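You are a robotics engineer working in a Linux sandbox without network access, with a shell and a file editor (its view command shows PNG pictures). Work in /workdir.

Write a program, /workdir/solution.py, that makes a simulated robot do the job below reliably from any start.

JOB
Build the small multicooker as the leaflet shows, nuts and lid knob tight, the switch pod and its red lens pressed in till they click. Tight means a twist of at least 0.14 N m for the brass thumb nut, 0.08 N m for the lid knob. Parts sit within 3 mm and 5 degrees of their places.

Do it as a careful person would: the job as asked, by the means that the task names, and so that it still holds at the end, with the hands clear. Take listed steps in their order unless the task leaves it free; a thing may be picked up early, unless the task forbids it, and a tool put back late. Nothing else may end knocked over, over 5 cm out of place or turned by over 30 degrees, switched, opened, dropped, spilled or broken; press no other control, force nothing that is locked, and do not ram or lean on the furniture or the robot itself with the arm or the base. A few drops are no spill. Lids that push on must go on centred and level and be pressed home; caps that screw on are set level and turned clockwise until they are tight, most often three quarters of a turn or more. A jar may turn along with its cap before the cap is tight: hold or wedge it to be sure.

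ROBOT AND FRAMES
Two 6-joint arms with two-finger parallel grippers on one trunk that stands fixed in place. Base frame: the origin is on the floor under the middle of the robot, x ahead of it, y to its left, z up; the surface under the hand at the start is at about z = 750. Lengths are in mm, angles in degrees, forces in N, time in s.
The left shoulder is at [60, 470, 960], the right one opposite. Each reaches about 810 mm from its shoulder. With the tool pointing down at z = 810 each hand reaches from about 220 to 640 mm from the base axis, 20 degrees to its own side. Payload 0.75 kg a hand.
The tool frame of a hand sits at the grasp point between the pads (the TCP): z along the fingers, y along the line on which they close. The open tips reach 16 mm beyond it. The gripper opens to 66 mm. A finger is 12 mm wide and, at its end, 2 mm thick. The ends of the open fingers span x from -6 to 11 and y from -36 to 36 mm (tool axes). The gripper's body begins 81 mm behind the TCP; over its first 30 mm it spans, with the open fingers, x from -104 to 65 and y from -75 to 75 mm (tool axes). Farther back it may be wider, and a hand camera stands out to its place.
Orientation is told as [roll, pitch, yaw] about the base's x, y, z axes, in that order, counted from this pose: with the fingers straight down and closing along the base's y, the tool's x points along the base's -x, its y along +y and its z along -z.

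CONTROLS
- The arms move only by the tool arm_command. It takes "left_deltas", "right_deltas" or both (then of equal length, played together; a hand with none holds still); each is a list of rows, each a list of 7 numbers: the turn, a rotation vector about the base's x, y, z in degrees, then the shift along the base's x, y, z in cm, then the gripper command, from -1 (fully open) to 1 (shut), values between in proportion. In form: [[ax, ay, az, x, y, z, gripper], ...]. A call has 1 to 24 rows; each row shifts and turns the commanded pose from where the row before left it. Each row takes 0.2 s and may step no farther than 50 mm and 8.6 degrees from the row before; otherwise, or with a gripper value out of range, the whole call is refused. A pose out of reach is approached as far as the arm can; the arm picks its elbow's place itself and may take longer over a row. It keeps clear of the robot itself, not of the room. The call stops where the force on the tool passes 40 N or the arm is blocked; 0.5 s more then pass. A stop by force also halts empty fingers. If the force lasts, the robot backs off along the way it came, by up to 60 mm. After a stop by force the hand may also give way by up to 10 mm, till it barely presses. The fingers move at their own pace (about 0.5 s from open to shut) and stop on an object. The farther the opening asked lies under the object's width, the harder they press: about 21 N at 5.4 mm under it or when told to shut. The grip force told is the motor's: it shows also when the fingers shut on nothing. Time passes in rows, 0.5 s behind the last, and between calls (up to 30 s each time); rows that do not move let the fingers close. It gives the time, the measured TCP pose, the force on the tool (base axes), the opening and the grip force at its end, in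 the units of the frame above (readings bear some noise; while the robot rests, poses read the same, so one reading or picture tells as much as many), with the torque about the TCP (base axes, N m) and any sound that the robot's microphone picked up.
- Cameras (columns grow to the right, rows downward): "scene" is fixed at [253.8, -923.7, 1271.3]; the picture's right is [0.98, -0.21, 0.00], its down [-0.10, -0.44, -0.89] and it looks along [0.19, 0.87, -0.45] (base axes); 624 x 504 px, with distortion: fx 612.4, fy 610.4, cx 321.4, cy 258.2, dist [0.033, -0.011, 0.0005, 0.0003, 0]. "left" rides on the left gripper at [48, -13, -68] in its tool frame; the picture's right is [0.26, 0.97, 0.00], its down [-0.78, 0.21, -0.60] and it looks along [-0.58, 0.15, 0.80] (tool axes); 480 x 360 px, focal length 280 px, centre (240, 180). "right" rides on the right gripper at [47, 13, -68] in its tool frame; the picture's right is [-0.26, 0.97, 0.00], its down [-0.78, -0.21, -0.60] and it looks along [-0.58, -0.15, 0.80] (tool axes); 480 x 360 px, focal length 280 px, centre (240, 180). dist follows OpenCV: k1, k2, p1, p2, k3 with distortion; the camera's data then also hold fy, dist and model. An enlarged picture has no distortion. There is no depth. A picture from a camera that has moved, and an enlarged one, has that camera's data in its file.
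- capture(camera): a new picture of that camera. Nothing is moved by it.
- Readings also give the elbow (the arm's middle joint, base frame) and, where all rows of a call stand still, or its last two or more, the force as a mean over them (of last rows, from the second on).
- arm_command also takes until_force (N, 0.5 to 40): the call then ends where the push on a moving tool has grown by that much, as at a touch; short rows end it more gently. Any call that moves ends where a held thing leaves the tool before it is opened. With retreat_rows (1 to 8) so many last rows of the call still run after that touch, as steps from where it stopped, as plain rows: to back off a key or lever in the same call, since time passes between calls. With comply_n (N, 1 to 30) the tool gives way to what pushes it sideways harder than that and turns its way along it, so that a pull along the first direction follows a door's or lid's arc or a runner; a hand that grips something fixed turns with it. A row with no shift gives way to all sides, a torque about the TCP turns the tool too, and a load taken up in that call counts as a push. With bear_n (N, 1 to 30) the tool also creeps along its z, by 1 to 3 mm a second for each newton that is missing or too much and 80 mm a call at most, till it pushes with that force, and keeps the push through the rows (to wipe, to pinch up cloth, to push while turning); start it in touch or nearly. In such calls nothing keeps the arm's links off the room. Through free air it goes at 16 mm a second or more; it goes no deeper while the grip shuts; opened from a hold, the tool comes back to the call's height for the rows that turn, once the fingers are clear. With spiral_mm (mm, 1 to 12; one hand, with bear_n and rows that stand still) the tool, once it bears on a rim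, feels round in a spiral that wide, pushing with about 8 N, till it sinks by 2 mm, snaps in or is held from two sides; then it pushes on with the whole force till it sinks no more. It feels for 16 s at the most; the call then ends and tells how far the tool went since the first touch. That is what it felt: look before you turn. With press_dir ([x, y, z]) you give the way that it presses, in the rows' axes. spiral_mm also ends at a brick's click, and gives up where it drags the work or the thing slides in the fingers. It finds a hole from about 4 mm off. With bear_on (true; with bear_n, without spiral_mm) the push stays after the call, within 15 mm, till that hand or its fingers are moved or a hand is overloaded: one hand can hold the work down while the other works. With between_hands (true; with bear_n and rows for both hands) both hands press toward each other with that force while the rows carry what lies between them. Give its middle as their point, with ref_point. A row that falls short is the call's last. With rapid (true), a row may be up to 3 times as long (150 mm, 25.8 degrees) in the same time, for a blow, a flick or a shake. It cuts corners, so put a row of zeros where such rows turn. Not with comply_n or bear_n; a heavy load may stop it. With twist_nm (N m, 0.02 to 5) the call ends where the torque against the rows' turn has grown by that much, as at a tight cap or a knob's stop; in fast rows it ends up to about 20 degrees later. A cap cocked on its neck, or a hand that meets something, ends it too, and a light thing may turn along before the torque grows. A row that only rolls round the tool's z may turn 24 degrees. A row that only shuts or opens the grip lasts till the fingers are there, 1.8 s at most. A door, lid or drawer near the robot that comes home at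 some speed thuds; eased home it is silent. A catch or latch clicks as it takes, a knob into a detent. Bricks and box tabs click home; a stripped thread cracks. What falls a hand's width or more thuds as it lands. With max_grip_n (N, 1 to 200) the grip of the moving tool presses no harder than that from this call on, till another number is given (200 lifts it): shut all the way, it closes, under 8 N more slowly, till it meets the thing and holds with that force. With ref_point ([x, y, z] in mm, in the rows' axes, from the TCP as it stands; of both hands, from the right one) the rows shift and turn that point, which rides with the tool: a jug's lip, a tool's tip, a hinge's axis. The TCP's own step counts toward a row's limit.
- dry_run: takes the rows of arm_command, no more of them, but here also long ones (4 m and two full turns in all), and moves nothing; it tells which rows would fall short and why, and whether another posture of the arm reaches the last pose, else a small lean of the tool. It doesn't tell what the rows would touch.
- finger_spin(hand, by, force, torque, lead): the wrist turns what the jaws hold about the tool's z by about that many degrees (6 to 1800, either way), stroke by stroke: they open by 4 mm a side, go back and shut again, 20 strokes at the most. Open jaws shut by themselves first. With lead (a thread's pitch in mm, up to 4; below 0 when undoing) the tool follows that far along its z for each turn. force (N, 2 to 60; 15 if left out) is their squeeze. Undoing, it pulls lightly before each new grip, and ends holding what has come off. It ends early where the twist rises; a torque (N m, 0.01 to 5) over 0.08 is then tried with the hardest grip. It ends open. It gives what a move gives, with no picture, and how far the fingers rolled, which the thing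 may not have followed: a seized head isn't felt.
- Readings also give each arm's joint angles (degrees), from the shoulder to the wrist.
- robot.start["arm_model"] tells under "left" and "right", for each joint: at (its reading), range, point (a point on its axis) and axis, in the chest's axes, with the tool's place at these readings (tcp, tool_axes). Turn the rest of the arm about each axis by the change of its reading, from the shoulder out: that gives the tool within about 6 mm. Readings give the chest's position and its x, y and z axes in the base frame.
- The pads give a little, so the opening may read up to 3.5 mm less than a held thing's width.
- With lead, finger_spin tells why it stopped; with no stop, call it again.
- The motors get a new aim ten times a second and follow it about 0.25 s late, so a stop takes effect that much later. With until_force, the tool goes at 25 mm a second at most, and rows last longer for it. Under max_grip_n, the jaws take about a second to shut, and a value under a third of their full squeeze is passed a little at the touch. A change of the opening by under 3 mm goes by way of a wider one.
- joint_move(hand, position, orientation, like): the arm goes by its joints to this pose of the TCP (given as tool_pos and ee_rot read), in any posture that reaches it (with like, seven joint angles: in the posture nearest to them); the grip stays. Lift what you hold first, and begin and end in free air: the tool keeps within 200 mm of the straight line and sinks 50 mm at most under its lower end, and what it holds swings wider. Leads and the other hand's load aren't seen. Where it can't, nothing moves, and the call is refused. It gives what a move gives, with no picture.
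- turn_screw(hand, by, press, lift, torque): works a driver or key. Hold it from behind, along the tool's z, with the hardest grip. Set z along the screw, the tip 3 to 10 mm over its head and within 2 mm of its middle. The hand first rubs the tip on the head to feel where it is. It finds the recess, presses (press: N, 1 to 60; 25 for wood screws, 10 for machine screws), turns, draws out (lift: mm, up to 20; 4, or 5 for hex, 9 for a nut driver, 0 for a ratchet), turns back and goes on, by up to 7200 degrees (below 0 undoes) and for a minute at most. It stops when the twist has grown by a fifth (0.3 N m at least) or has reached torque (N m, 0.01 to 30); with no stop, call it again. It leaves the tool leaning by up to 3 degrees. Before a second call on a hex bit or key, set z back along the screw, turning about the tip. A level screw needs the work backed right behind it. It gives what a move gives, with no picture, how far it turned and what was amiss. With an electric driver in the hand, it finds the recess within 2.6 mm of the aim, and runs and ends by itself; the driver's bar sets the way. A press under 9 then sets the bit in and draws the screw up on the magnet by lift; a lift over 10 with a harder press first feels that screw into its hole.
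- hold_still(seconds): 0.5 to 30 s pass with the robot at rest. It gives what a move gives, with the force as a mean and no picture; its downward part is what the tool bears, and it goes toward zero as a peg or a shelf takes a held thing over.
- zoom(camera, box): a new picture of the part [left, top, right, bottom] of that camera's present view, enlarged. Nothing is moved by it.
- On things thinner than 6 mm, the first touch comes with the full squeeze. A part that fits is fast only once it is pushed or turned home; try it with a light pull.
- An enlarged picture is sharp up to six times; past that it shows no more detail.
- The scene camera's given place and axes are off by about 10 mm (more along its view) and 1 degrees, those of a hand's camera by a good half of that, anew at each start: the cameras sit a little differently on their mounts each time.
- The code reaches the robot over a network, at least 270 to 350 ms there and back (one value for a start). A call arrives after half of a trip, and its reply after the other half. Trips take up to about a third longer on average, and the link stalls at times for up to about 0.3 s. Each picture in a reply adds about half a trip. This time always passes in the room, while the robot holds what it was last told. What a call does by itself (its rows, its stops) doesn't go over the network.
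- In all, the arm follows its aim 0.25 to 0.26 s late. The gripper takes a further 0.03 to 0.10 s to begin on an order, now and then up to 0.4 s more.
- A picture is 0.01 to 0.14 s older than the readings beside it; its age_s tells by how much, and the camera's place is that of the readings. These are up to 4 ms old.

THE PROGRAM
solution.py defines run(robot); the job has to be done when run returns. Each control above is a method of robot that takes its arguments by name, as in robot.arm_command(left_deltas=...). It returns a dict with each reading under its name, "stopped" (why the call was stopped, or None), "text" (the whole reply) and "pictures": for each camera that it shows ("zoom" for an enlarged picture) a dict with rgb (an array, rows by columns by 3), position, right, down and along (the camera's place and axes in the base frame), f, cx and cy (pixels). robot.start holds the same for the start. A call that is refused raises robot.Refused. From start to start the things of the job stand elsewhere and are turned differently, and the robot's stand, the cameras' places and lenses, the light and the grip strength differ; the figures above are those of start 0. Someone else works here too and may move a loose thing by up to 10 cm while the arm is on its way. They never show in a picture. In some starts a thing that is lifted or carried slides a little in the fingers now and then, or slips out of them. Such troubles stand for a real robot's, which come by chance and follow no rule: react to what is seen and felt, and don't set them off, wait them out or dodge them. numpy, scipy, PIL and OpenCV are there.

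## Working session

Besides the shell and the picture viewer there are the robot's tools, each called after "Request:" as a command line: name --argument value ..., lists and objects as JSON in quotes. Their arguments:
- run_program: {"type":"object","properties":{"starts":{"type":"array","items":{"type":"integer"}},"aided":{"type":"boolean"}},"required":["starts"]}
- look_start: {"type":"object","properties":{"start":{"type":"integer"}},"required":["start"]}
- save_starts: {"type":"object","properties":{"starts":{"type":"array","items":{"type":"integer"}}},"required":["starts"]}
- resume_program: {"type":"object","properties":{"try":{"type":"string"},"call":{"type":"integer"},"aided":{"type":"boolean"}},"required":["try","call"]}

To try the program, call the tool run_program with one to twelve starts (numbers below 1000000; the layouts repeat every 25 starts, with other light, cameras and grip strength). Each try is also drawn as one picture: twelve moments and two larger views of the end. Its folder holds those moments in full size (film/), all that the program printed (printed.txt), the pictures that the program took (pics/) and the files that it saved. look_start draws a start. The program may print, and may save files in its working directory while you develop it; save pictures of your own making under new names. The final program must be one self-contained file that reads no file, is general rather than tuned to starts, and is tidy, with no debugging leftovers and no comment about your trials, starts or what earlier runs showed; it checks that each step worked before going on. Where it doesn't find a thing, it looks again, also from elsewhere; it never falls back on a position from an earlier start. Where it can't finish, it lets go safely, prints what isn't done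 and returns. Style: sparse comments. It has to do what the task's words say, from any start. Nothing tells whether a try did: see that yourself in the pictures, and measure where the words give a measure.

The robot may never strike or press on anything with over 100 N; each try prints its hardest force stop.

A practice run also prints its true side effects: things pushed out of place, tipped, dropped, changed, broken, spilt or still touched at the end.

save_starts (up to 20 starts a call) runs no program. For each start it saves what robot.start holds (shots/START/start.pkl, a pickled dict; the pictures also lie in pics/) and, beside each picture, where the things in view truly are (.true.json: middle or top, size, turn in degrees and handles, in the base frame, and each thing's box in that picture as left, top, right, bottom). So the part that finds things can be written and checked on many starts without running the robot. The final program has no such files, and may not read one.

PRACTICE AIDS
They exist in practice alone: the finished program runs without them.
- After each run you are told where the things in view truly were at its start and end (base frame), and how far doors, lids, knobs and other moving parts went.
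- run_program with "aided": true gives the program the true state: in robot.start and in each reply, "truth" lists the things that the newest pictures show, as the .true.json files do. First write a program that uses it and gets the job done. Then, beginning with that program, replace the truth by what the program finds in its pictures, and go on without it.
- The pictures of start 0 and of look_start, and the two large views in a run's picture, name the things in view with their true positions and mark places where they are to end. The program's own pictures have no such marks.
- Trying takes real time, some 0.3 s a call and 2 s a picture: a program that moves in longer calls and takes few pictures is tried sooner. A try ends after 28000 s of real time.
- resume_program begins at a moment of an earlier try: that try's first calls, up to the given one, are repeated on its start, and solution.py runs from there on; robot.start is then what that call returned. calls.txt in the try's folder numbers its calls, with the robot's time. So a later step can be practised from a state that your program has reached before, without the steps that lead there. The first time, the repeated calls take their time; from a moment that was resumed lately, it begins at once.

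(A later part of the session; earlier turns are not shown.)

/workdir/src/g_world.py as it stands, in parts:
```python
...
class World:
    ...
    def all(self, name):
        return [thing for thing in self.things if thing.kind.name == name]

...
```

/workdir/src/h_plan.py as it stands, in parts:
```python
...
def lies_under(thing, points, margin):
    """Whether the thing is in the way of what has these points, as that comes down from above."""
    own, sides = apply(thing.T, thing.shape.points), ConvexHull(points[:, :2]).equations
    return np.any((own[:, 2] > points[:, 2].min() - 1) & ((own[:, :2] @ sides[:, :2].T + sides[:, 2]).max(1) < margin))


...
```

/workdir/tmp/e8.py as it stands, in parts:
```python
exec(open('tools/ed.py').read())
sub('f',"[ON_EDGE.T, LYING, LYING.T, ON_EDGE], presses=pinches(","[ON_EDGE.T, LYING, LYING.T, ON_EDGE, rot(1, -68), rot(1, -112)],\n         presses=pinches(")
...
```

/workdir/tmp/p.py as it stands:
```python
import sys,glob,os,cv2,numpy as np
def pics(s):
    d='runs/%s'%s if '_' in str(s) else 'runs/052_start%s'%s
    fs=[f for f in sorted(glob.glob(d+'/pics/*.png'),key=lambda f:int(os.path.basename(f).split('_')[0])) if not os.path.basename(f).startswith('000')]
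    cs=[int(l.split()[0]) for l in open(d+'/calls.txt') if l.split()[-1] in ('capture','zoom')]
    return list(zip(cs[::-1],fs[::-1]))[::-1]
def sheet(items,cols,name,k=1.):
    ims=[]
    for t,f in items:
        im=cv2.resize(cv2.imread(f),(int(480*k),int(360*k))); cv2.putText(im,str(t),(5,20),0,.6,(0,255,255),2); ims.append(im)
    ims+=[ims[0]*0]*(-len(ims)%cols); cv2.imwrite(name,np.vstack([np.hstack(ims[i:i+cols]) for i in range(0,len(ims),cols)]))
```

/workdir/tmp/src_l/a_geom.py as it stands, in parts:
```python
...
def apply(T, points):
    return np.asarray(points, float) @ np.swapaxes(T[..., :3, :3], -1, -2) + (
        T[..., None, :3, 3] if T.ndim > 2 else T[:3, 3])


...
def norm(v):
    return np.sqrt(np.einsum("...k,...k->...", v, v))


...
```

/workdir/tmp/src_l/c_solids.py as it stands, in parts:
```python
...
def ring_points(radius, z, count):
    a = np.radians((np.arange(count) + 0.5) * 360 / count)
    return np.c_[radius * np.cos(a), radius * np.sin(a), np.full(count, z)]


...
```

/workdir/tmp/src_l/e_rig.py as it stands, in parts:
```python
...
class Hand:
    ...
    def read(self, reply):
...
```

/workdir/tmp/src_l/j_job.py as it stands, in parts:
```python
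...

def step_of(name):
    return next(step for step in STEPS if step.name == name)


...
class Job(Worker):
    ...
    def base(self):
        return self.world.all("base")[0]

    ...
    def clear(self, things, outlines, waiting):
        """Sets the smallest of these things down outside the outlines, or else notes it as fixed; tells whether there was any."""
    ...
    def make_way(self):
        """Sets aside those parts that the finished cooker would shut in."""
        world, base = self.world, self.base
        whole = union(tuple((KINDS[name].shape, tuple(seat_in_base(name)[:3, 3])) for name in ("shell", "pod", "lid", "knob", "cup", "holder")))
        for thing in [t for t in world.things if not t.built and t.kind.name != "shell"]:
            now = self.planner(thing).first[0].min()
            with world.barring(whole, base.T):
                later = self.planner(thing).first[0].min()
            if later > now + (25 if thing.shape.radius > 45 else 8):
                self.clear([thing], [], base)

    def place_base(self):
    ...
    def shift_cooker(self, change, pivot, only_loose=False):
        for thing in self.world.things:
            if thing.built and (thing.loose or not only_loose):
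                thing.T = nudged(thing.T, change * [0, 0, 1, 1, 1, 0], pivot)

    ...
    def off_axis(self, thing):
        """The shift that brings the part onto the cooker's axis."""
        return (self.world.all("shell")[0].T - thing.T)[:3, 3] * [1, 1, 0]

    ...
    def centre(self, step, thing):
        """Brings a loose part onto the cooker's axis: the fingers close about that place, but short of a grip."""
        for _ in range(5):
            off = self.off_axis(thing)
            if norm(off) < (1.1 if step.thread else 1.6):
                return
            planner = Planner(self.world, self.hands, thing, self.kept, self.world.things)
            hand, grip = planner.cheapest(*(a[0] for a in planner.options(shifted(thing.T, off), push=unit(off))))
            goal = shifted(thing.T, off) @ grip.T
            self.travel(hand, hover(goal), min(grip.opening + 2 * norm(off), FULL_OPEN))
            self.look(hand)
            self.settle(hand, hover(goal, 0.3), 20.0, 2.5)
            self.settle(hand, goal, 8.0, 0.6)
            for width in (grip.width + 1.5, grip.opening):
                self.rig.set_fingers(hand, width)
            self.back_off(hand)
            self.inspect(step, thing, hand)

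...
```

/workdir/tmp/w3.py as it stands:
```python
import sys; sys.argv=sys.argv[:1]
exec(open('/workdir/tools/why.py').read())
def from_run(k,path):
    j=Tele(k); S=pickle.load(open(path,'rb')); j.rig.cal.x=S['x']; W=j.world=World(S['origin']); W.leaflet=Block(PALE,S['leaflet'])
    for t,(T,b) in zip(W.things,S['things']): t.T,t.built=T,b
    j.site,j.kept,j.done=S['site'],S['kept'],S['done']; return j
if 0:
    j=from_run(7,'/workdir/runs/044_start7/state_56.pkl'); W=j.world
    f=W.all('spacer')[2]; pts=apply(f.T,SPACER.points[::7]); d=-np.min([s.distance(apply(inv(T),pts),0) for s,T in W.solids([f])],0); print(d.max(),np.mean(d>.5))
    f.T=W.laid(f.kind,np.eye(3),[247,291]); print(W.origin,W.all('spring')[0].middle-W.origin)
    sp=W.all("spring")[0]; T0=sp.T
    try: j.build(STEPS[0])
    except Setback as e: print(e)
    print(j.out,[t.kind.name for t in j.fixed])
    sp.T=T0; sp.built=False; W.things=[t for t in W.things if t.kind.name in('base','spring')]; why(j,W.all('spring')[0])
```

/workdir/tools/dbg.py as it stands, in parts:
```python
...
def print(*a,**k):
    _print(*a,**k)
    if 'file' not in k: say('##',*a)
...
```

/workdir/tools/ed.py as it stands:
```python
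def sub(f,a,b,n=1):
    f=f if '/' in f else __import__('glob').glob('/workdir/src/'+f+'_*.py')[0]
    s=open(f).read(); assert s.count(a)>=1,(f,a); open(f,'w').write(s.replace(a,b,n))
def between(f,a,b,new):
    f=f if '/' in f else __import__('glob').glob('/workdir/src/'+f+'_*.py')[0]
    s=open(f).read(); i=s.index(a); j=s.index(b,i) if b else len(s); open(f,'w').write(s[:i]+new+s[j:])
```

View /workdir/tmp/m.png

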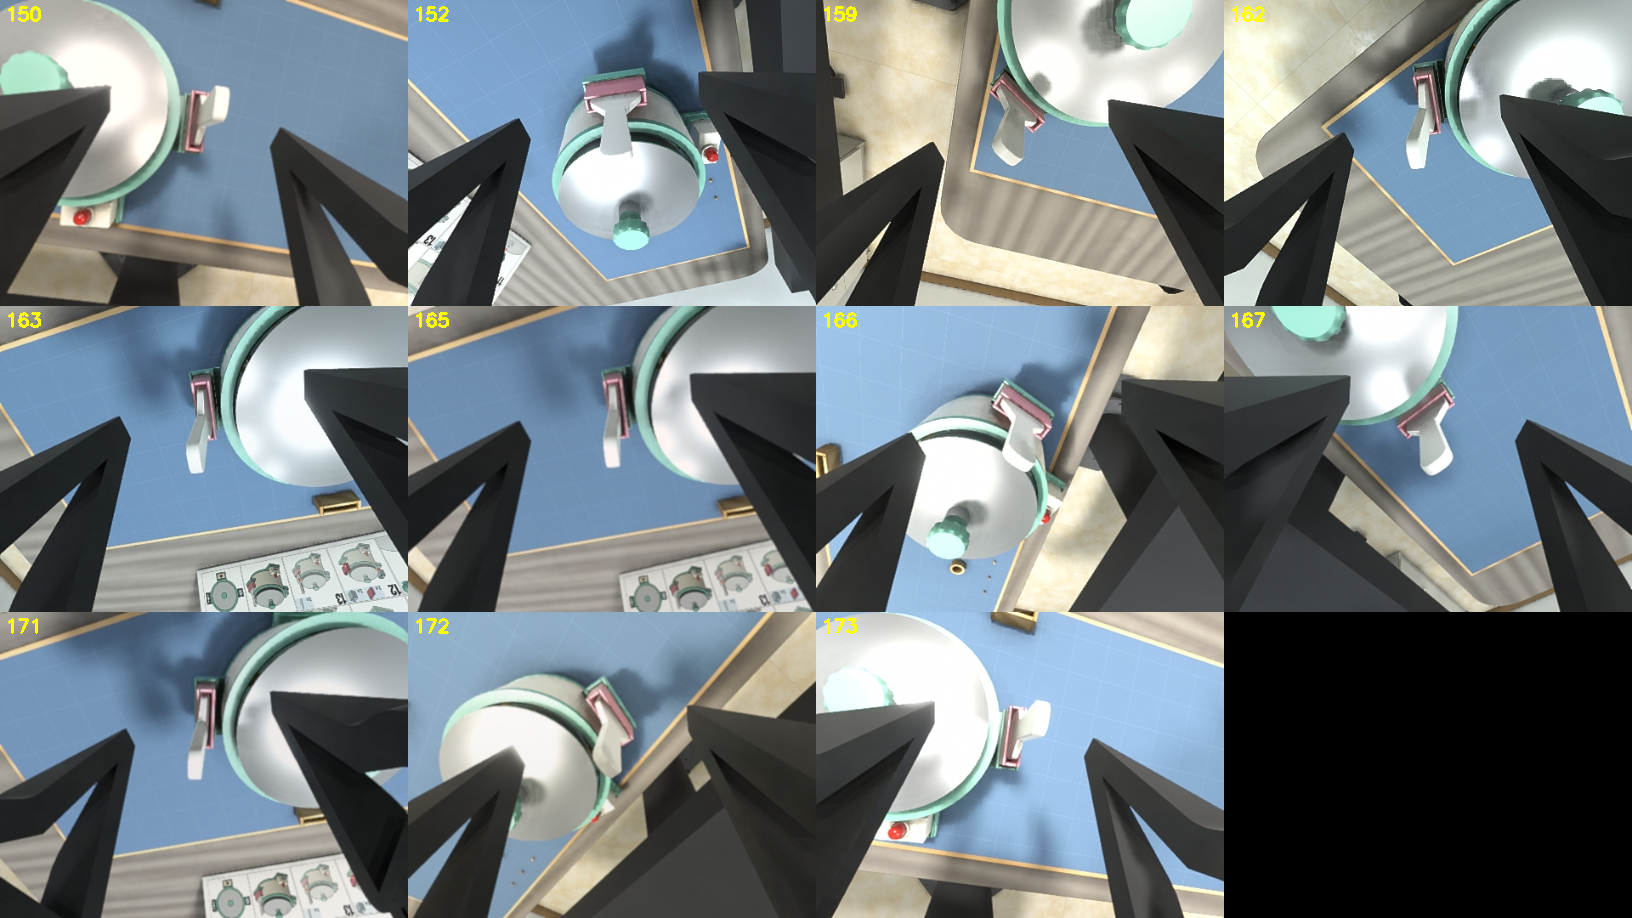

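View /workdir/tmp/m2.png

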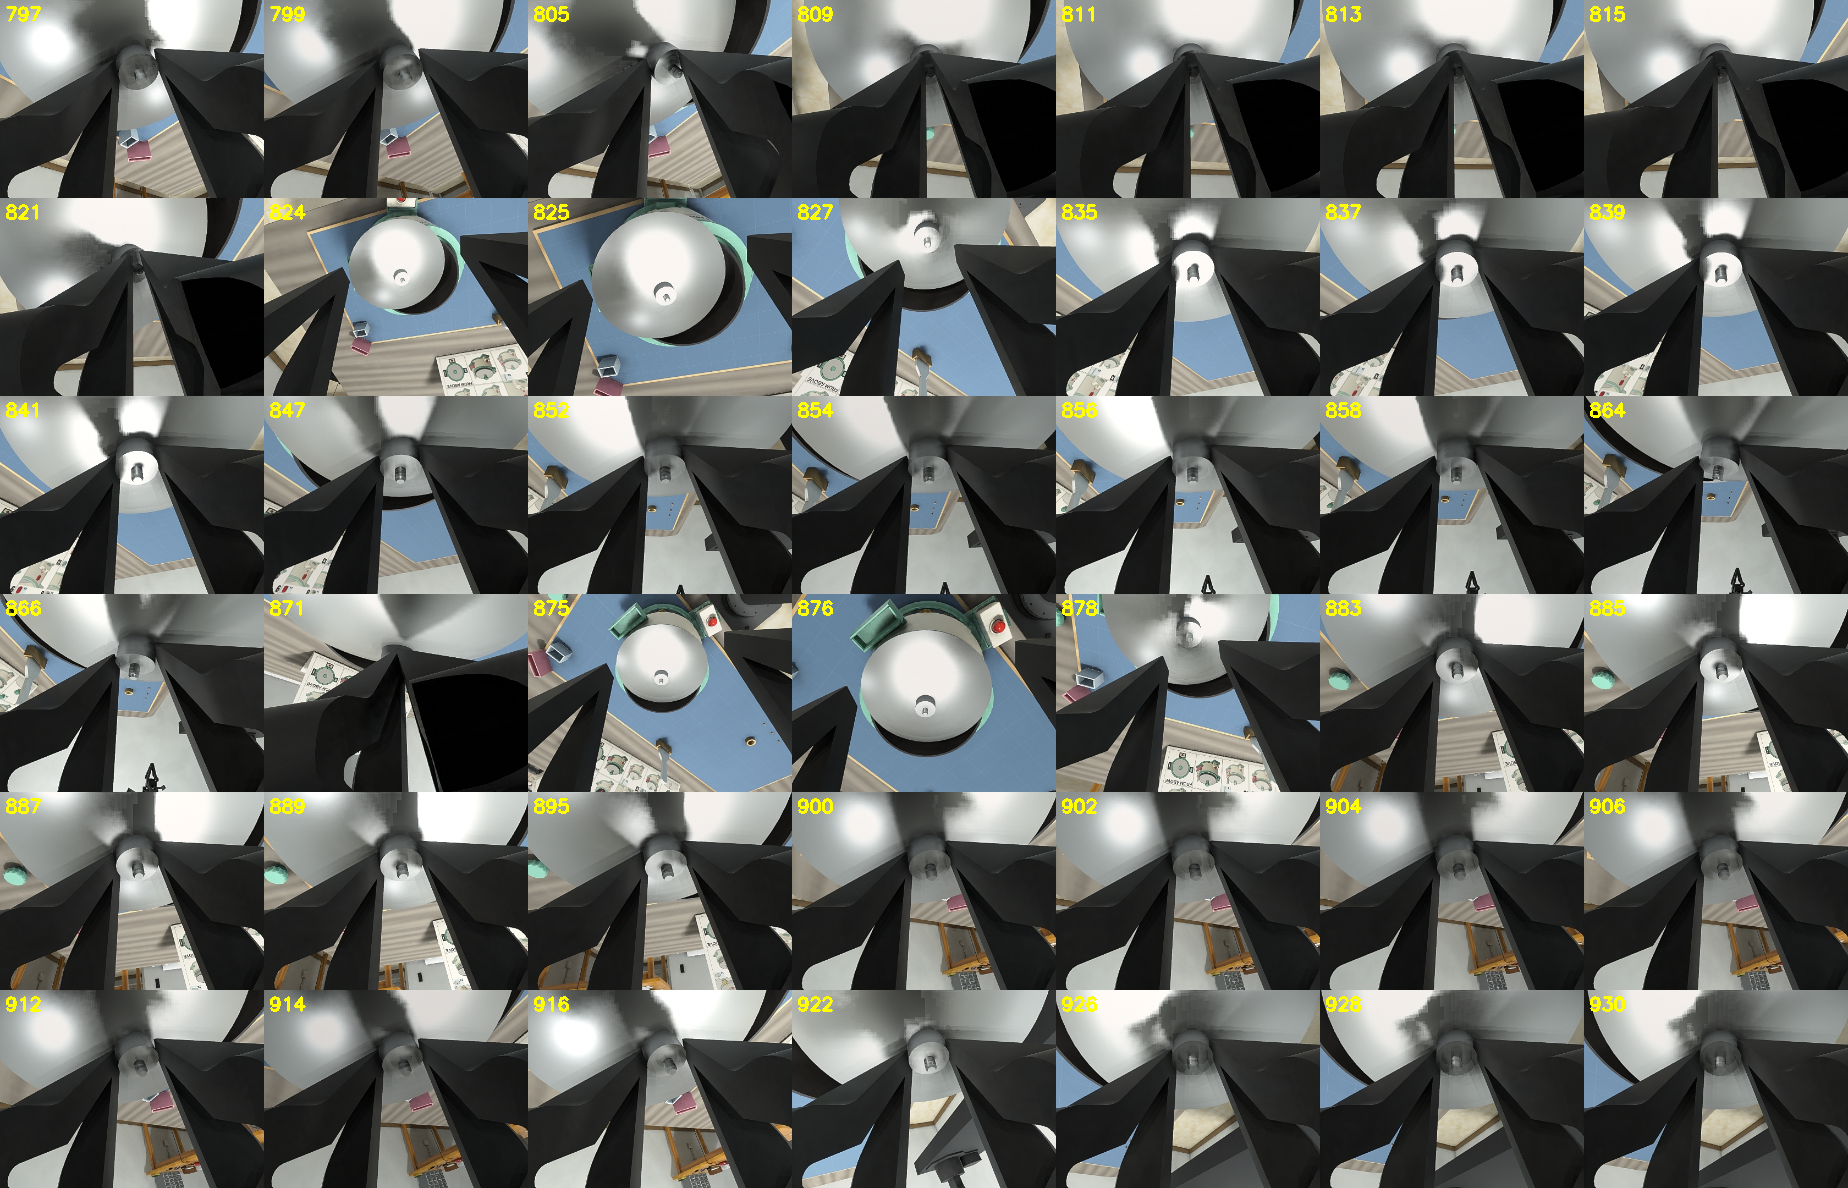

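```bash
cd /workdir && python - <<'E'
exec(open('tmp/p.py').read())
P=pics(169); sheet(P[-101:-66],7,'tmp/m2.png',.55)
E
awk '$1>=715 && $1<=800{printf "%s:%s:%s ",$1,$2,substr($4,1,1)}' runs/052_start169/calls.txt; echo; for d in runs/051_start* runs/050_start1*; do awk -v d=${d##*start} '/=====/{s=$3} (s=="pot"||s=="lid"||s=="knob") && /PICK (lid|pot)|inspect|centre|##/{printf "\n%s %s %s", d,s,substr($0,1,110)}' $d/trace.txt; done | head -120
```

```text
715:1310.5:a 716:1310.8:c 717:1311.3:z 718:1318.1:a 719:1318.5:c 720:1320.3:a 721:1322.0:a 722:1323.3:a 723:1329.0:a 724:1330.7:a 725:1331.0:c 726:1333.0:a 727:1333.4:c 728:1335.0:a 729:1335.3:c 730:1337.4:a 731:1339.1:a 732:1340.7:a 733:1342.6:a 734:1344.3:a 735:1346.0:a 736:1347.5:a 737:1349.2:a 738:1351.5:a 739:1351.8:c 740:1355.2:a 741:1355.6:c 742:1357.4:a 743:1359.0:a 744:1360.3:a 745:1361.6:a 746:1362.8:a 747:1364.2:a 748:1365.5:a 749:1367.1:a 750:1368.7:a 751:1371.4:a 752:1371.7:c 753:1375.0:a 754:1375.4:c 755:1377.2:a 756:1378.9:a 757:1380.2:a 758:1381.4:a 759:1382.6:a 760:1383.9:a 761:1385.4:a 762:1387.1:a 763:1389.6:a 764:1390.1:c 765:1393.9:a 766:1394.2:c 767:1396.0:a 768:1397.5:a 769:1398.8:a 770:1400.1:a 771:1405.4:a 772:1405.7:c 773:1407.6:a 774:1407.9:c 775:1410.2:a 776:1411.6:a 777:1413.0:a 778:1416.9:a 779:1417.3:c 780:1419.6:a 781:1419.9:c 782:1422.1:a 783:1423.6:a 784:1425.1:a 785:1428.3:a 786:1428.6:c 787:1430.6:a 788:1431.0:c 789:1433.2:a 790:1434.6:a 791:1436.1:a 792:1440.0:a 793:1440.3:c 794:1442.3:a 795:1442.7:c 796:1444.4:a 797:1444.8:c 798:1446.5:a 799:1446.8:c 800:1448.6:a 

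126 pot  822 PICK pot left [570.  61. 801.] tilt 23 -> seat tilt 24
126 pot  847 inspect True 0.63 [-0.1 -0.   0.  -0.2 -2.8 -0.8] [ 0.1  0.  -0.   0.   0.   0.8]
126 pot  857 inspect True 0.60 [ 0.1  0.   0.   0.1 -2.2 -0.7] [-0.1 -0.  -0.   0.   0.   0.7]
126 pot  869 inspect True 0.58 [-0.1  0.3 -0.   0.2  0.  -0.8] [ 0.1 -0.3  0.   0.   0.   0.8]
126 lid  869 PICK lid right [ 413. -397.  782.] tilt 0 -> seat tilt 0
126 lid  875 ## Setback: stopped in row 7 (right hand): the held thing left the tool; the commanded pose is now the me
126 lid  878 PICK lid right [ 410. -397.  782.] tilt 0 -> seat tilt 0
126 lid  885 ## Setback: the lid has slid in the fingers
126 lid  897 inspect True 0.67 [-0.1 -0.1  0.  -0.  -0.3 -0.5] [ 0.1  0.1 -0.   0.   0.   0.5]
126 knob  977 inspect True 0.54 [-0.3 -0.1 -0.   0.1 -0.1 -0. ] [0.3 0.1 0.  0.  0.  0. ]
126 knob  989 inspect True 0.49 [-0.2 -0.1  0.   0.3 -0.1  0. ] [ 0.2  0.1 -0.   0.   0.  -0. ]
130 pot  963 PICK pot right [ 587. -129.  800.] tilt 8 -> [ 471. -114.  762.] tilt 8
130 pot  972 ## Setback: stopped in row 12 (right hand): the held thing left the tool; the commanded pose is now the m
130 pot  975 PICK pot right [ 505. -128.  800.] tilt 9 -> [ 471. -114.  762.] tilt 8
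130 pot  989 PICK pot left [ 470. -112.  800.] tilt 24 -> seat tilt 24
130 pot 1013 inspect True 0.79 [ 0.1  0.2  0.   0.2  2.6 -0.7] [-0.1 -0.2 -0.   0.   0.   0.7]
130 pot 1025 inspect True 0.57 [ 0.3 -0.2  0.   1.6  1.6 -0. ] [-0.3  0.2 -0.   0.   0.   0. ]
130 pot 1035 inspect True 0.72 [ 0.2  0.3  0.  -0.5  1.  -0.7] [-0.2 -0.3 -0.   0.   0.   0.7]
130 lid 1035 PICK lid right [ 406. -377.  781.] tilt 32 -> seat tilt 41
130 lid 1057 inspect True 0.75 [ 0.  -0.1 -0.   0.7  1.3 -0.4] [-0.   0.1  0.   0.   0.   0.4]
130 lid 1067 inspect True 0.75 [-0.2  0.1 -0.   0.4 -0.6 -0.3] [ 0.2 -0.1  0.   0.   0.   0.3]
130 knob 1161 inspect True 0.63 [ 0.2 -0.1  0.   0.2  0.5 -0.1] [-0.2  0.1 -0.   0.   0.   0.1]
130 knob 1178 inspect True 0.51 [-0.2 -0.1  0.  -0.  -0.2 -0.1] [ 0.2  0.1 -0.   0.   0.   0.1]
132 pot  862 PICK pot right [ 548. -260.  800.] tilt 8 -> seat tilt 8
132 pot  886 inspect True 0.75 [ 0.1 -0.   0.   0.6  3.7 -0.7] [-0.1  0.  -0.   0.   0.   0.7]
132 pot  898 inspect True 0.73 [ 0.2  0.1 -0.   0.7 -0.5 -0.7] [-0.2 -0.1  0.   0.   0.   0.7]
132 lid  898 PICK lid right [ 372. -524.  781.] tilt 10 -> seat tilt 0
132 lid  915 inspect True 0.83 [-0.  -0.  -0.   0.3 -0.5 -0.5] [0.  0.  0.  0.  0.  0.5]
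132 knob  985 inspect True 0.43 [-0.2 -0.1 -0.   0.1 -0.1 -0.1] [0.2 0.1 0.  0.  0.  0.1]
132 knob  997 inspect True 0.40 [-0.3  0.1  0.  -0.  -0.1 -0. ] [ 0.3 -0.1 -0.   0.   0.   0. ]
132 knob 1010 inspect True 0.42 [-0.3  0.1  0.  -0.1 -0.3 -0.1] [ 0.3 -0.1 -0.   0.   0.   0.1]
133 pot  794 PICK pot right [ 512. -369.  800.] tilt 8 -> seat tilt 8
133 pot  816 inspect True 0.78 [ 0.1 -0.  -0.  -1.8  3.7 -0.2] [-0.1  0.   0.   0.   0.   0.2]
133 pot  828 inspect True 0.75 [-0.   0.1 -0.  -0.4  0.1 -0.7] [ 0.  -0.1  0.   0.   0.   0.7]
133 lid  828 PICK lid right [ 382. -508.  783.] tilt 0 -> seat tilt 0
133 lid  837 ## Setback: the lid has slid in the fingers
133 lid  850 inspect True 0.83 [-0.2 -0.   0.  -0.3  1.6 -0.4] [ 0.2  0.  -0.   0.   0.   0.4]
133 lid  862 inspect True 0.83 [-0.1 -0.1 -0.   0.4  0.4 -0.6] [0.1 0.1 0.  0.  0.  0.6]
133 knob  935 inspect True 0.44 [-0.3 -0.2 -0.   0.2 -0.1  0. ] [ 0.3  0.2  0.   0.   0.  -0. ]
133 knob  947 inspect True 0.46 [-0.1 -0.1 -0.   0.2 -0.   0.1] [ 0.1  0.1  0.   0.   0.  -0.1]
133 knob  958 inspect True 0.45 [-0.2 -0.1  0.   0.2  0.1  0.1] [ 0.2  0.1 -0.   0.   0.  -0.1]
133 knob  972 inspect True 0.62 [-0.3  0.   0.  -0.1 -0.1 -0. ] [ 0.3 -0.  -0.   0.   0.   0. ]
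133 knob  984 inspect True 0.67 [-0.3  0.1  0.  -0.1 -0.  -0. ] [ 0.3 -0.1 -0.   0.   0.   0. ]
134 pot  744 PICK pot right [ 663. -266.  799.] tilt 8 -> seat tilt 8
134 pot  767 inspect True 0.79 [-0.   0.1 -0.  -2.   2.5 -0.2] [ 0.  -0.1  0.   0.   0.   0.2]
134 pot  778 inspect True 0.70 [-0.1  0.1  0.  -0.9  0.8 -0.3] [ 0.1 -0.1 -0.   0.   0.   0.3]
134 lid  778 PICK lid right [ 460. -359.  783.] tilt 0 -> seat tilt 0
134 lid  795 inspect True 0.73 [-0.1  0.  -0.  -1.3  0.2 -0.5] [ 0.1 -0.   0.   0.   0.   0.5]
134 lid  807 inspect True 0.75 [-0.  -0.   0.   0.1 -0.5 -0.5] [ 0.   0.  -0.   0.   0.   0.5]
134 knob  940 inspect True 0.52 [-0.2 -0.1 -0.   0.3 -0.1 -0. ] [0.2 0.1 0.  0.  0.  0. ]
134 knob  954 inspect True 0.54 [-0.1  0.1 -0.   0.  -0.1  0. ] [ 0.1 -0.1  0.   0.   0.  -0. ]
136 pot  703 PICK pot right [ 489. -325.  799.] tilt 8 -> seat tilt 8
136 pot  722 inspect True 0.75 [ 0.1 -0.1  0.  -1.5  2.6 -0.8] [-0.1  0.1 -0.   0.   0.   0.8]
136 pot  733 inspect True 0.68 [ 0.1  0.2  0.   0.8 -0.3 -0.6] [-0.1 -0.2 -0.   0.   0.   0.6]
136 lid  733 PICK lid right [ 304. -475.  782.] tilt 0 -> seat tilt 0
136 lid  749 inspect True 0.84 [ 0.1  0.2  0.   0.  -1.2 -0.3] [-0.1 -0.2 -0.   0.   0.   0.3]
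136 lid  761 inspect True 0.78 [ 0.   0.  -0.  -0.3 -0.5 -0.5] [-0.  -0.   0.   0.   0.   0.5]
136 knob  828 inspect True 0.54 [-0.2 -0.2  0.   0.3 -0.2 -0. ] [ 0.2  0.2 -0.   0.   0.   0. ]
136 knob  839 inspect True 0.44 [-0.2  0.2 -0.   0.2 -0.4 -0. ] [ 0.2 -0.2  0.   0.   0.   0. ]
137 pot  738 PICK pot right [ 640. -176.  798.] tilt 8 -> seat tilt 8
137 pot  763 inspect True 0.67 [ 1.  -0.4 -0.   2.6 -0.3 -0.7] [-1.   0.4  0.   0.   0.   0.7]
137 pot  773 inspect True 0.61 [-0.  -0.5 -0.   2.2  0.4 -0.2] [0.  0.5 0.  0.  0.  0.2]
137 pot  787 inspect True 0.56 [-0.   0.   0.  -0.9 -1.  -0.4] [ 0.  -0.  -0.   0.   0.   0.4]
137 lid  787 PICK lid right [ 433. -426.  780.] tilt 9 -> seat tilt 0
137 lid  805 inspect True 0.82 [ 0.   0.1 -0.   1.3 -1.  -0.4] [-0.  -0.1  0.   0.   0.   0.4]
137 lid  816 inspect True 0.79 [ 0.  -0.  -0.   1.5 -0.7 -0.4] [-0.   0.   0.   0.   0.   0.4]
137 lid  826 inspect True 0.80 [ 0.1 -0.1  0.   1.3 -0.8 -0.5] [-0.1  0.1 -0.   0.   0.   0.5]
137 lid  843 inspect True 0.83 [ 0.  -0.   0.   1.2 -0.6 -0.5] [-0.   0.  -0.   0.   0.   0.5]
137 lid  857 inspect True 0.82 [-0.  -0.1 -0.   1.  -0.2 -0.4] [0.  0.1 0.  0.  0.  0.4]
137 knob  927 inspect True 0.47 [-0.2  0.1 -0.   0.2 -0.2 -0.7] [ 0.2 -0.1  0.   0.   0.   0.7]
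137 knob  939 inspect True 0.47 [-0.2  0.1 -0.  -0.2 -0.2 -0.2] [ 0.2 -0.1  0.   0.   0.   0.2]
137 knob  950 inspect True 0.40 [-0.2  0.  -0.   0.2 -0.3 -0.1] [ 0.2 -0.   0.   0.   0.   0.1]
141 pot  686 PICK pot right [ 653. -206.  798.] tilt 8 -> seat tilt 8
141 pot  708 inspect True 0.72 [ 0.2 -0.1 -0.   0.6  4.7 -0.7] [-0.2  0.1  0.   0.   0.   0.7]
141 pot  718 inspect True 0.67 [ 0.1  0.1 -0.   2.5  0.1 -0.7] [-0.1 -0.1  0.   0.   0.   0.7]
141 pot  731 inspect True 0.62 [ 0.1  0.2  0.  -0.7 -0.3 -1.1] [-0.1 -0.2 -0.   0.   0.   1.1]
141 lid  731 PICK lid right [ 382. -470.  780.] tilt 8 -> seat tilt 0
141 lid  751 inspect True 0.66 [-0.5  0.1  0.   0.7  0.2  0.2] [ 0.5 -0.1 -0.   0.   0.  -0.2]
141 knob  816 inspect True 0.48 [-0.4  0.1 -0.  -0.5  0.  -0. ] [ 0.4 -0.1  0.   0.   0.   0. ]
141 knob  830 inspect True 0.44 [-0.2  0.   0.   0.  -0.2 -0.1] [ 0.2 -0.  -0.   0.   0.   0.1]
141 knob  842 inspect True 0.42 [-0.2 -0.   0.  -0.  -0.1 -0. ] [ 0.2  0.  -0.   0.   0.   0. ]
141 knob  854 inspect True 0.45 [-0.2  0.   0.  -0.  -0.1 -0.1] [ 0.2 -0.  -0.   0.   0.   0.1]
143 pot  971 PICK pot right [ 562. -319.  799.] tilt 8 -> seat tilt 8
143 pot  992 inspect True 0.68 [ 0.   0.   0.   1.4  3.7 -0.7] [-0.  -0.  -0.   0.   0.   0.7]
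143 pot 1010 inspect True 0.59 [ 0.2  0.2  0.   0.8 -0.5 -0.2] [-0.2 -0.2 -0.   0.   0.   0.2]
143 lid 1010 PICK lid right [ 373. -471.  782.] tilt 1 -> seat tilt 0
143 lid 1028 inspect True 0.80 [-0.1 -0.   0.   0.7 -0.2 -0.5] [ 0.1  0.  -0.   0.   0.   0.5]
143 lid 1038 inspect True 0.70 [-0.2 -0.2 -0.   0.2 -0.1 -0.4] [0.2 0.2 0.  0.  0.  0.4]
143 knob 1106 inspect True 0.52 [-0.2 -0.2  0.   0.  -0.1 -0. ] [ 0.2  0.2 -0.   0.   0.   0. ]
143 knob 1122 inspect True 0.48 [ 0.2  0.1 -0.  -0.2  0.4  0.1] [-0.2 -0.1  0.   0.   0.  -0.1]
145 pot  633 PICK pot right [ 541. -321.  799.] tilt 8 -> seat tilt 8
145 pot  653 inspect True 0.74 [-0.8  0.4  0.  -1.4  3.7 -0.8] [ 0.8 -0.4 -0.   0.   0.   0.8]
145 pot  667 inspect True 0.60 [ 0.  -0.7 -0.  -0.7  0.8  0.5] [-0.   0.7  0.   0.   0.  -0.5]
145 lid  667 PICK lid right [ 356. -471.  783.] tilt 0 -> seat tilt 0
145 lid  687 inspect True 0.70 [-0.1  0.   0.   0.1  0.4 -0.6] [ 0.1 -0.  -0.   0.   0.   0.6]
145 knob  759 inspect True 0.48 [-0.5 -0.   0.   0.  -0.5 -0. ] [ 0.5  0.  -0.   0.   0.   0. ]
145 knob  771 inspect True 0.45 [-0.5 -0.1  0.   0.2 -0.3  0.1] [ 0.5  0.1 -0.   0.   0.  -0.1]
103 pot  678 PICK pot right [ 590. -204.  799.] tilt 7 -> seat tilt 8
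103 pot  702 inspect True 0.82 [ 0.1  0.  -0.  -0.9  2.8 -0.5] [-0.1 -0.   0.   0.   0.   0.5]
103 pot  713 inspect True 0.79 [-0.1  0.1  0.  -0.7  2.7 -0.5] [ 0.1 -0.1 -0.   0.   0.   0.5]
103 pot  724 inspect True 0.82 [-0.1  0.1  0.  -0.4  2.2 -0.5] [ 0.1 -0.1 -0.   0.   0.   0.5]
103 pot  737 inspect True 0.81 [-0.1  0.2  0.  -0.2  0.2 -0.5] [ 0.1 -0.2 -0.   0.   0.   0.5]
103 lid  737 PICK lid right [ 357. -326.  782.] tilt 30 -> seat tilt 30
103 lid  756 inspect True 0.82 [ 0.2  0.  -0.   0.3 -0.6 -0.5] [-0.2 -0.   0.   0.   0.   0.5]
103 knob  813 inspect True 0.63 [ 0.4 -0.2  0.   0.4  0.2 -0.1] [-0.4  0.2 -0.   0.   0.   0.1]
103 knob  825 inspect True 0.61 [ 0.1 -0.3  0.   0.2  0.1 -0. ] [-0.1  0.3 -0.   0.   0.   0. ]
104 pot  569 PICK pot right [ 472. -355.  800.] tilt 8 -> seat tilt 8
104 pot  590 inspect True 0.79 [ 0.1  0.  -0.  -3.7 -0.7 -0.7] [-0.1 -0.   0.   0.   0.   0.7]
104 pot  604 inspect True 0.72 [-0.  -0.2  0.  -0.3  1.  -0.3] [ 0.   0.2 -0.   0.   0.   0.3]
104 lid  604 PICK lid right [ 290. -567.  782.] tilt 0 -> seat tilt 0
104 lid  627 inspect True 0.83 [-0.1 -0.1  0.   0.4  0.5 -0.5] [ 0.1  0.1 -0.   0.   0.   0.5]
104 knob  704 inspect True 0.45 [-0.2 -0.2 -0.   0.1  0.1  0.1] [ 0.2  0.2  0.   0.   0.  -0.1]
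104 knob  716 inspect True 0.41 [-0.2  0.1 -0.   0.  -0.   0.1] [ 0.2 -0.1  0.   0.   0.  -0.1]
106 pot  598 PICK pot right [ 455. -320.  799.] tilt 8 -> seat tilt 8
106 pot  620 inspect True 0.81 [ 0.  -0.1  0.  -1.6  3.4 -0.6] [-0.   0.1 -0.   0.   0.   0.6]
106 pot  635 inspect True 0.70 [ 0.1 -0.1  0.   2.8  0.7 -0.5] [-0.1  0.1 -0.   0.   0.   0.5]
106 pot  648 inspect True 0.80 [-0.1  0.2 -0.   0.3 -3.2 -0.6] [ 0.1 -0.2  0.   0.   0.   0.6]
106 pot  659 inspect True 0.63 [-0.1  0.2 -0.   0.6 -0.4 -0.6] [ 0.1 -0.2  0.   0.   0.   0.6]
106 lid  659 PICK lid right [ 315. -530.  779.] tilt 8 -> seat tilt 0
```

View /workdir/tmp/m2.png

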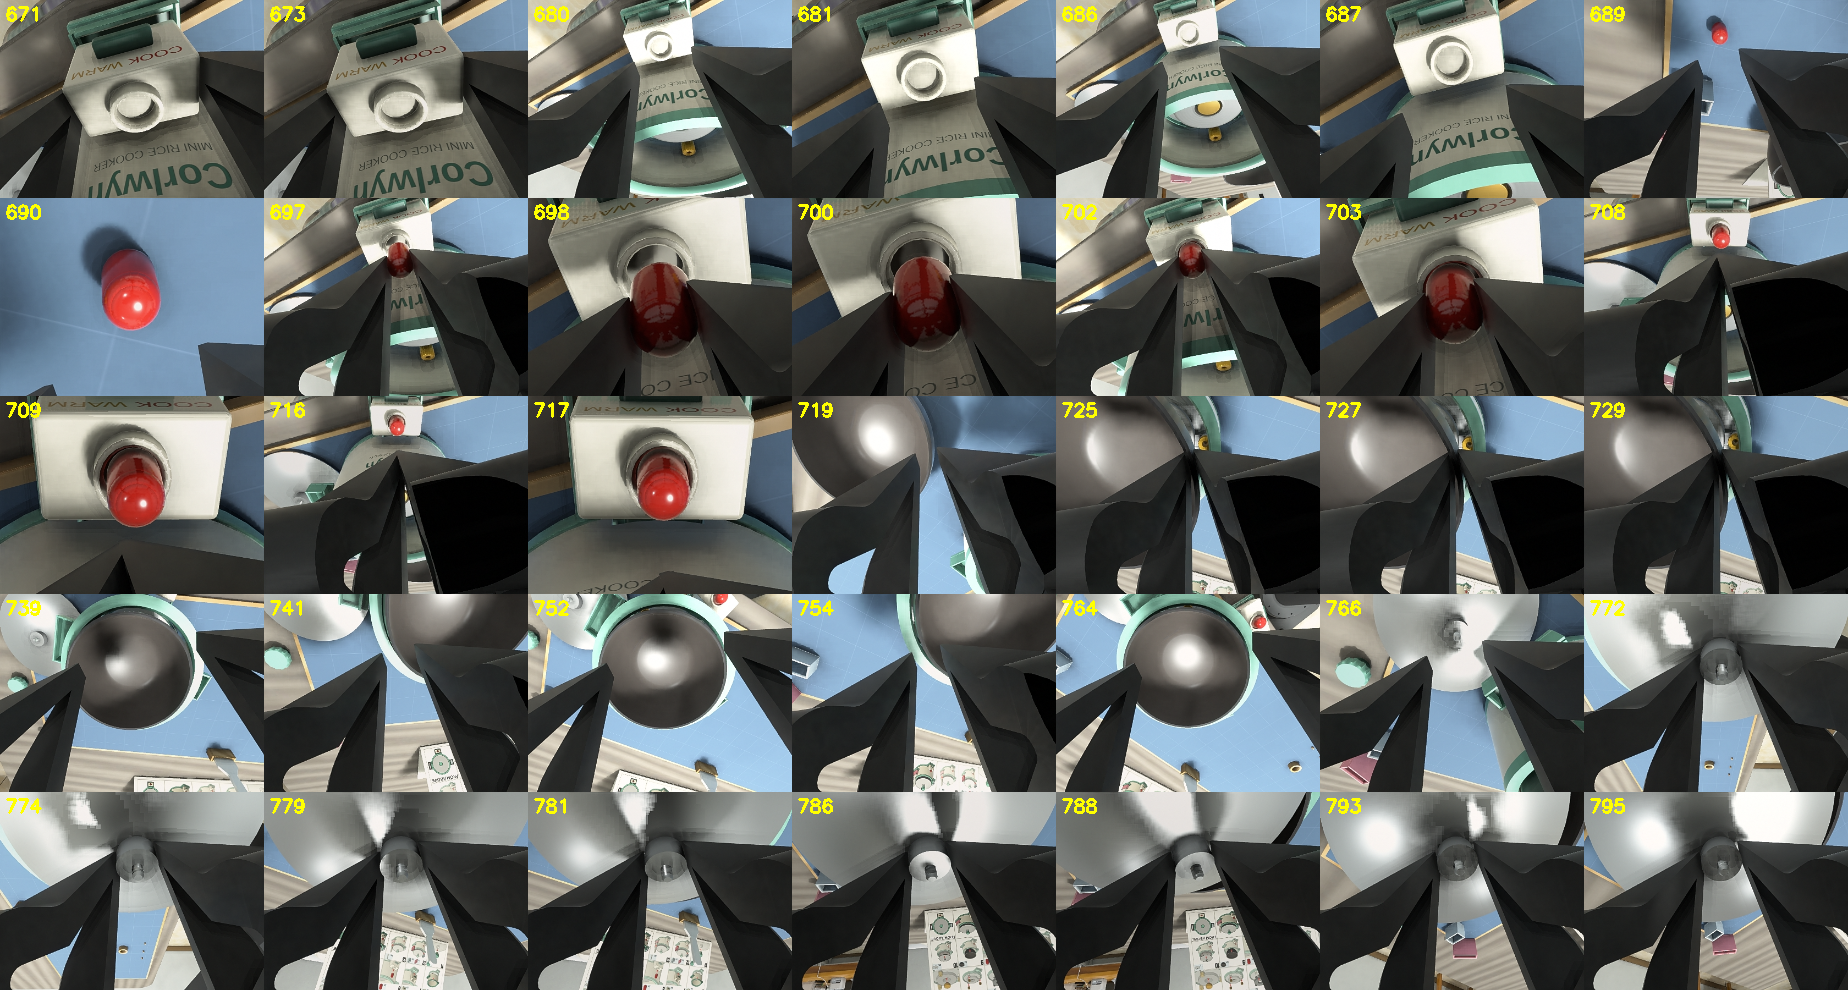

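```bash
cd /workdir && python - <<'E'
exec(open('tools/ed.py').read())
sub('j','''        """Sets aside those parts that the finished cooker would shut in."""''','''        """Sets aside those parts that the finished cooker would shut in or overhang."""''')
sub('j','''            if later > now + (25 if thing.shape.radius > 45 else 8):
                self.clear([thing], [], base)
''','''            overhung = any(lies_under(thing, apply(base.T, eaves), 7) for eaves in EAVES)
            if overhung or later > now + (25 if thing.shape.radius > 45 else 8):
                self.clear([thing], [apply(base.T, ring_points(125, 0, 24))], base)
''')
sub('j','''

def step_of(name):''','''
# The outlines, on the base's floor, of the shell's two sockets.
EAVES = [np.array([(x, y, 0.0) for x in (-half, half) for y in ys]) for half, ys in ((22, (83, 118)), (32, (-114, -83)))]


def step_of(name):''')
sub('j','''        """Brings a loose part onto the cooker's axis: the fingers close about that place, but short of a grip."""
        for _ in range(5):
            off = self.off_axis(thing)
            if norm(off) < (1.1 if step.thread else 1.6):
''','''        """Brings a loose part onto the cooker's axis: the fingers close about that place, but short of a grip.

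        The pot lags behind its lid by their play, so the lid is taken beyond the axis by half of that.
        """
        lag, before = np.zeros(3), self.off_axis(thing)
        for _ in range(7 if step.thread else 5):
            lag, before = lag + before - self.off_axis(thing), self.off_axis(thing)
            lag *= 1.5 / max(norm(lag), 1.5) * (step.name != "pot")
            off = before + lag / 2
            if norm(off) < (1.0 if step.thread else 1.6):
''')
exec(open('tmp/p.py').read())
P=pics(166); sheet(P[-120:-30:2],9,'tmp/m2.png',.42)
P=pics(165); sheet(P[-62:-20],7,'tmp/m.png',.5)
E
cat > tmp/t20.py <<'E'
import sys,time
exec(open('tmp/w3.py').read())
cs=[int(l.split()[0]) for l in open('runs/051_start134/trace.txt',errors='ignore') if '===== shell' in l]
j=from_run(0,'runs/051_start134/state_%d.pkl'%cs[0]); W=j.world; print(j.base.T[:3,3],W.all('lid')[0].middle)
j.shift_cooker(np.r_[0,0,0,np.array([468,-200,762])-j.base.T[:3,3]],j.base.T[:3,3]); W.things.remove(W.all('pod')[0]); t0=time.time()
j.make_way(); print(j.out,[t.kind.name for t in j.fixed],time.time()-t0)
E
python tmp/t20.py
```

```text
[ 462.6 -162.9  762. ] [ 460.2 -359.3  782.6]
['lid:r(t22>22 e113>50)>[444.  52.]'] [] 1.7609305381774902
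```

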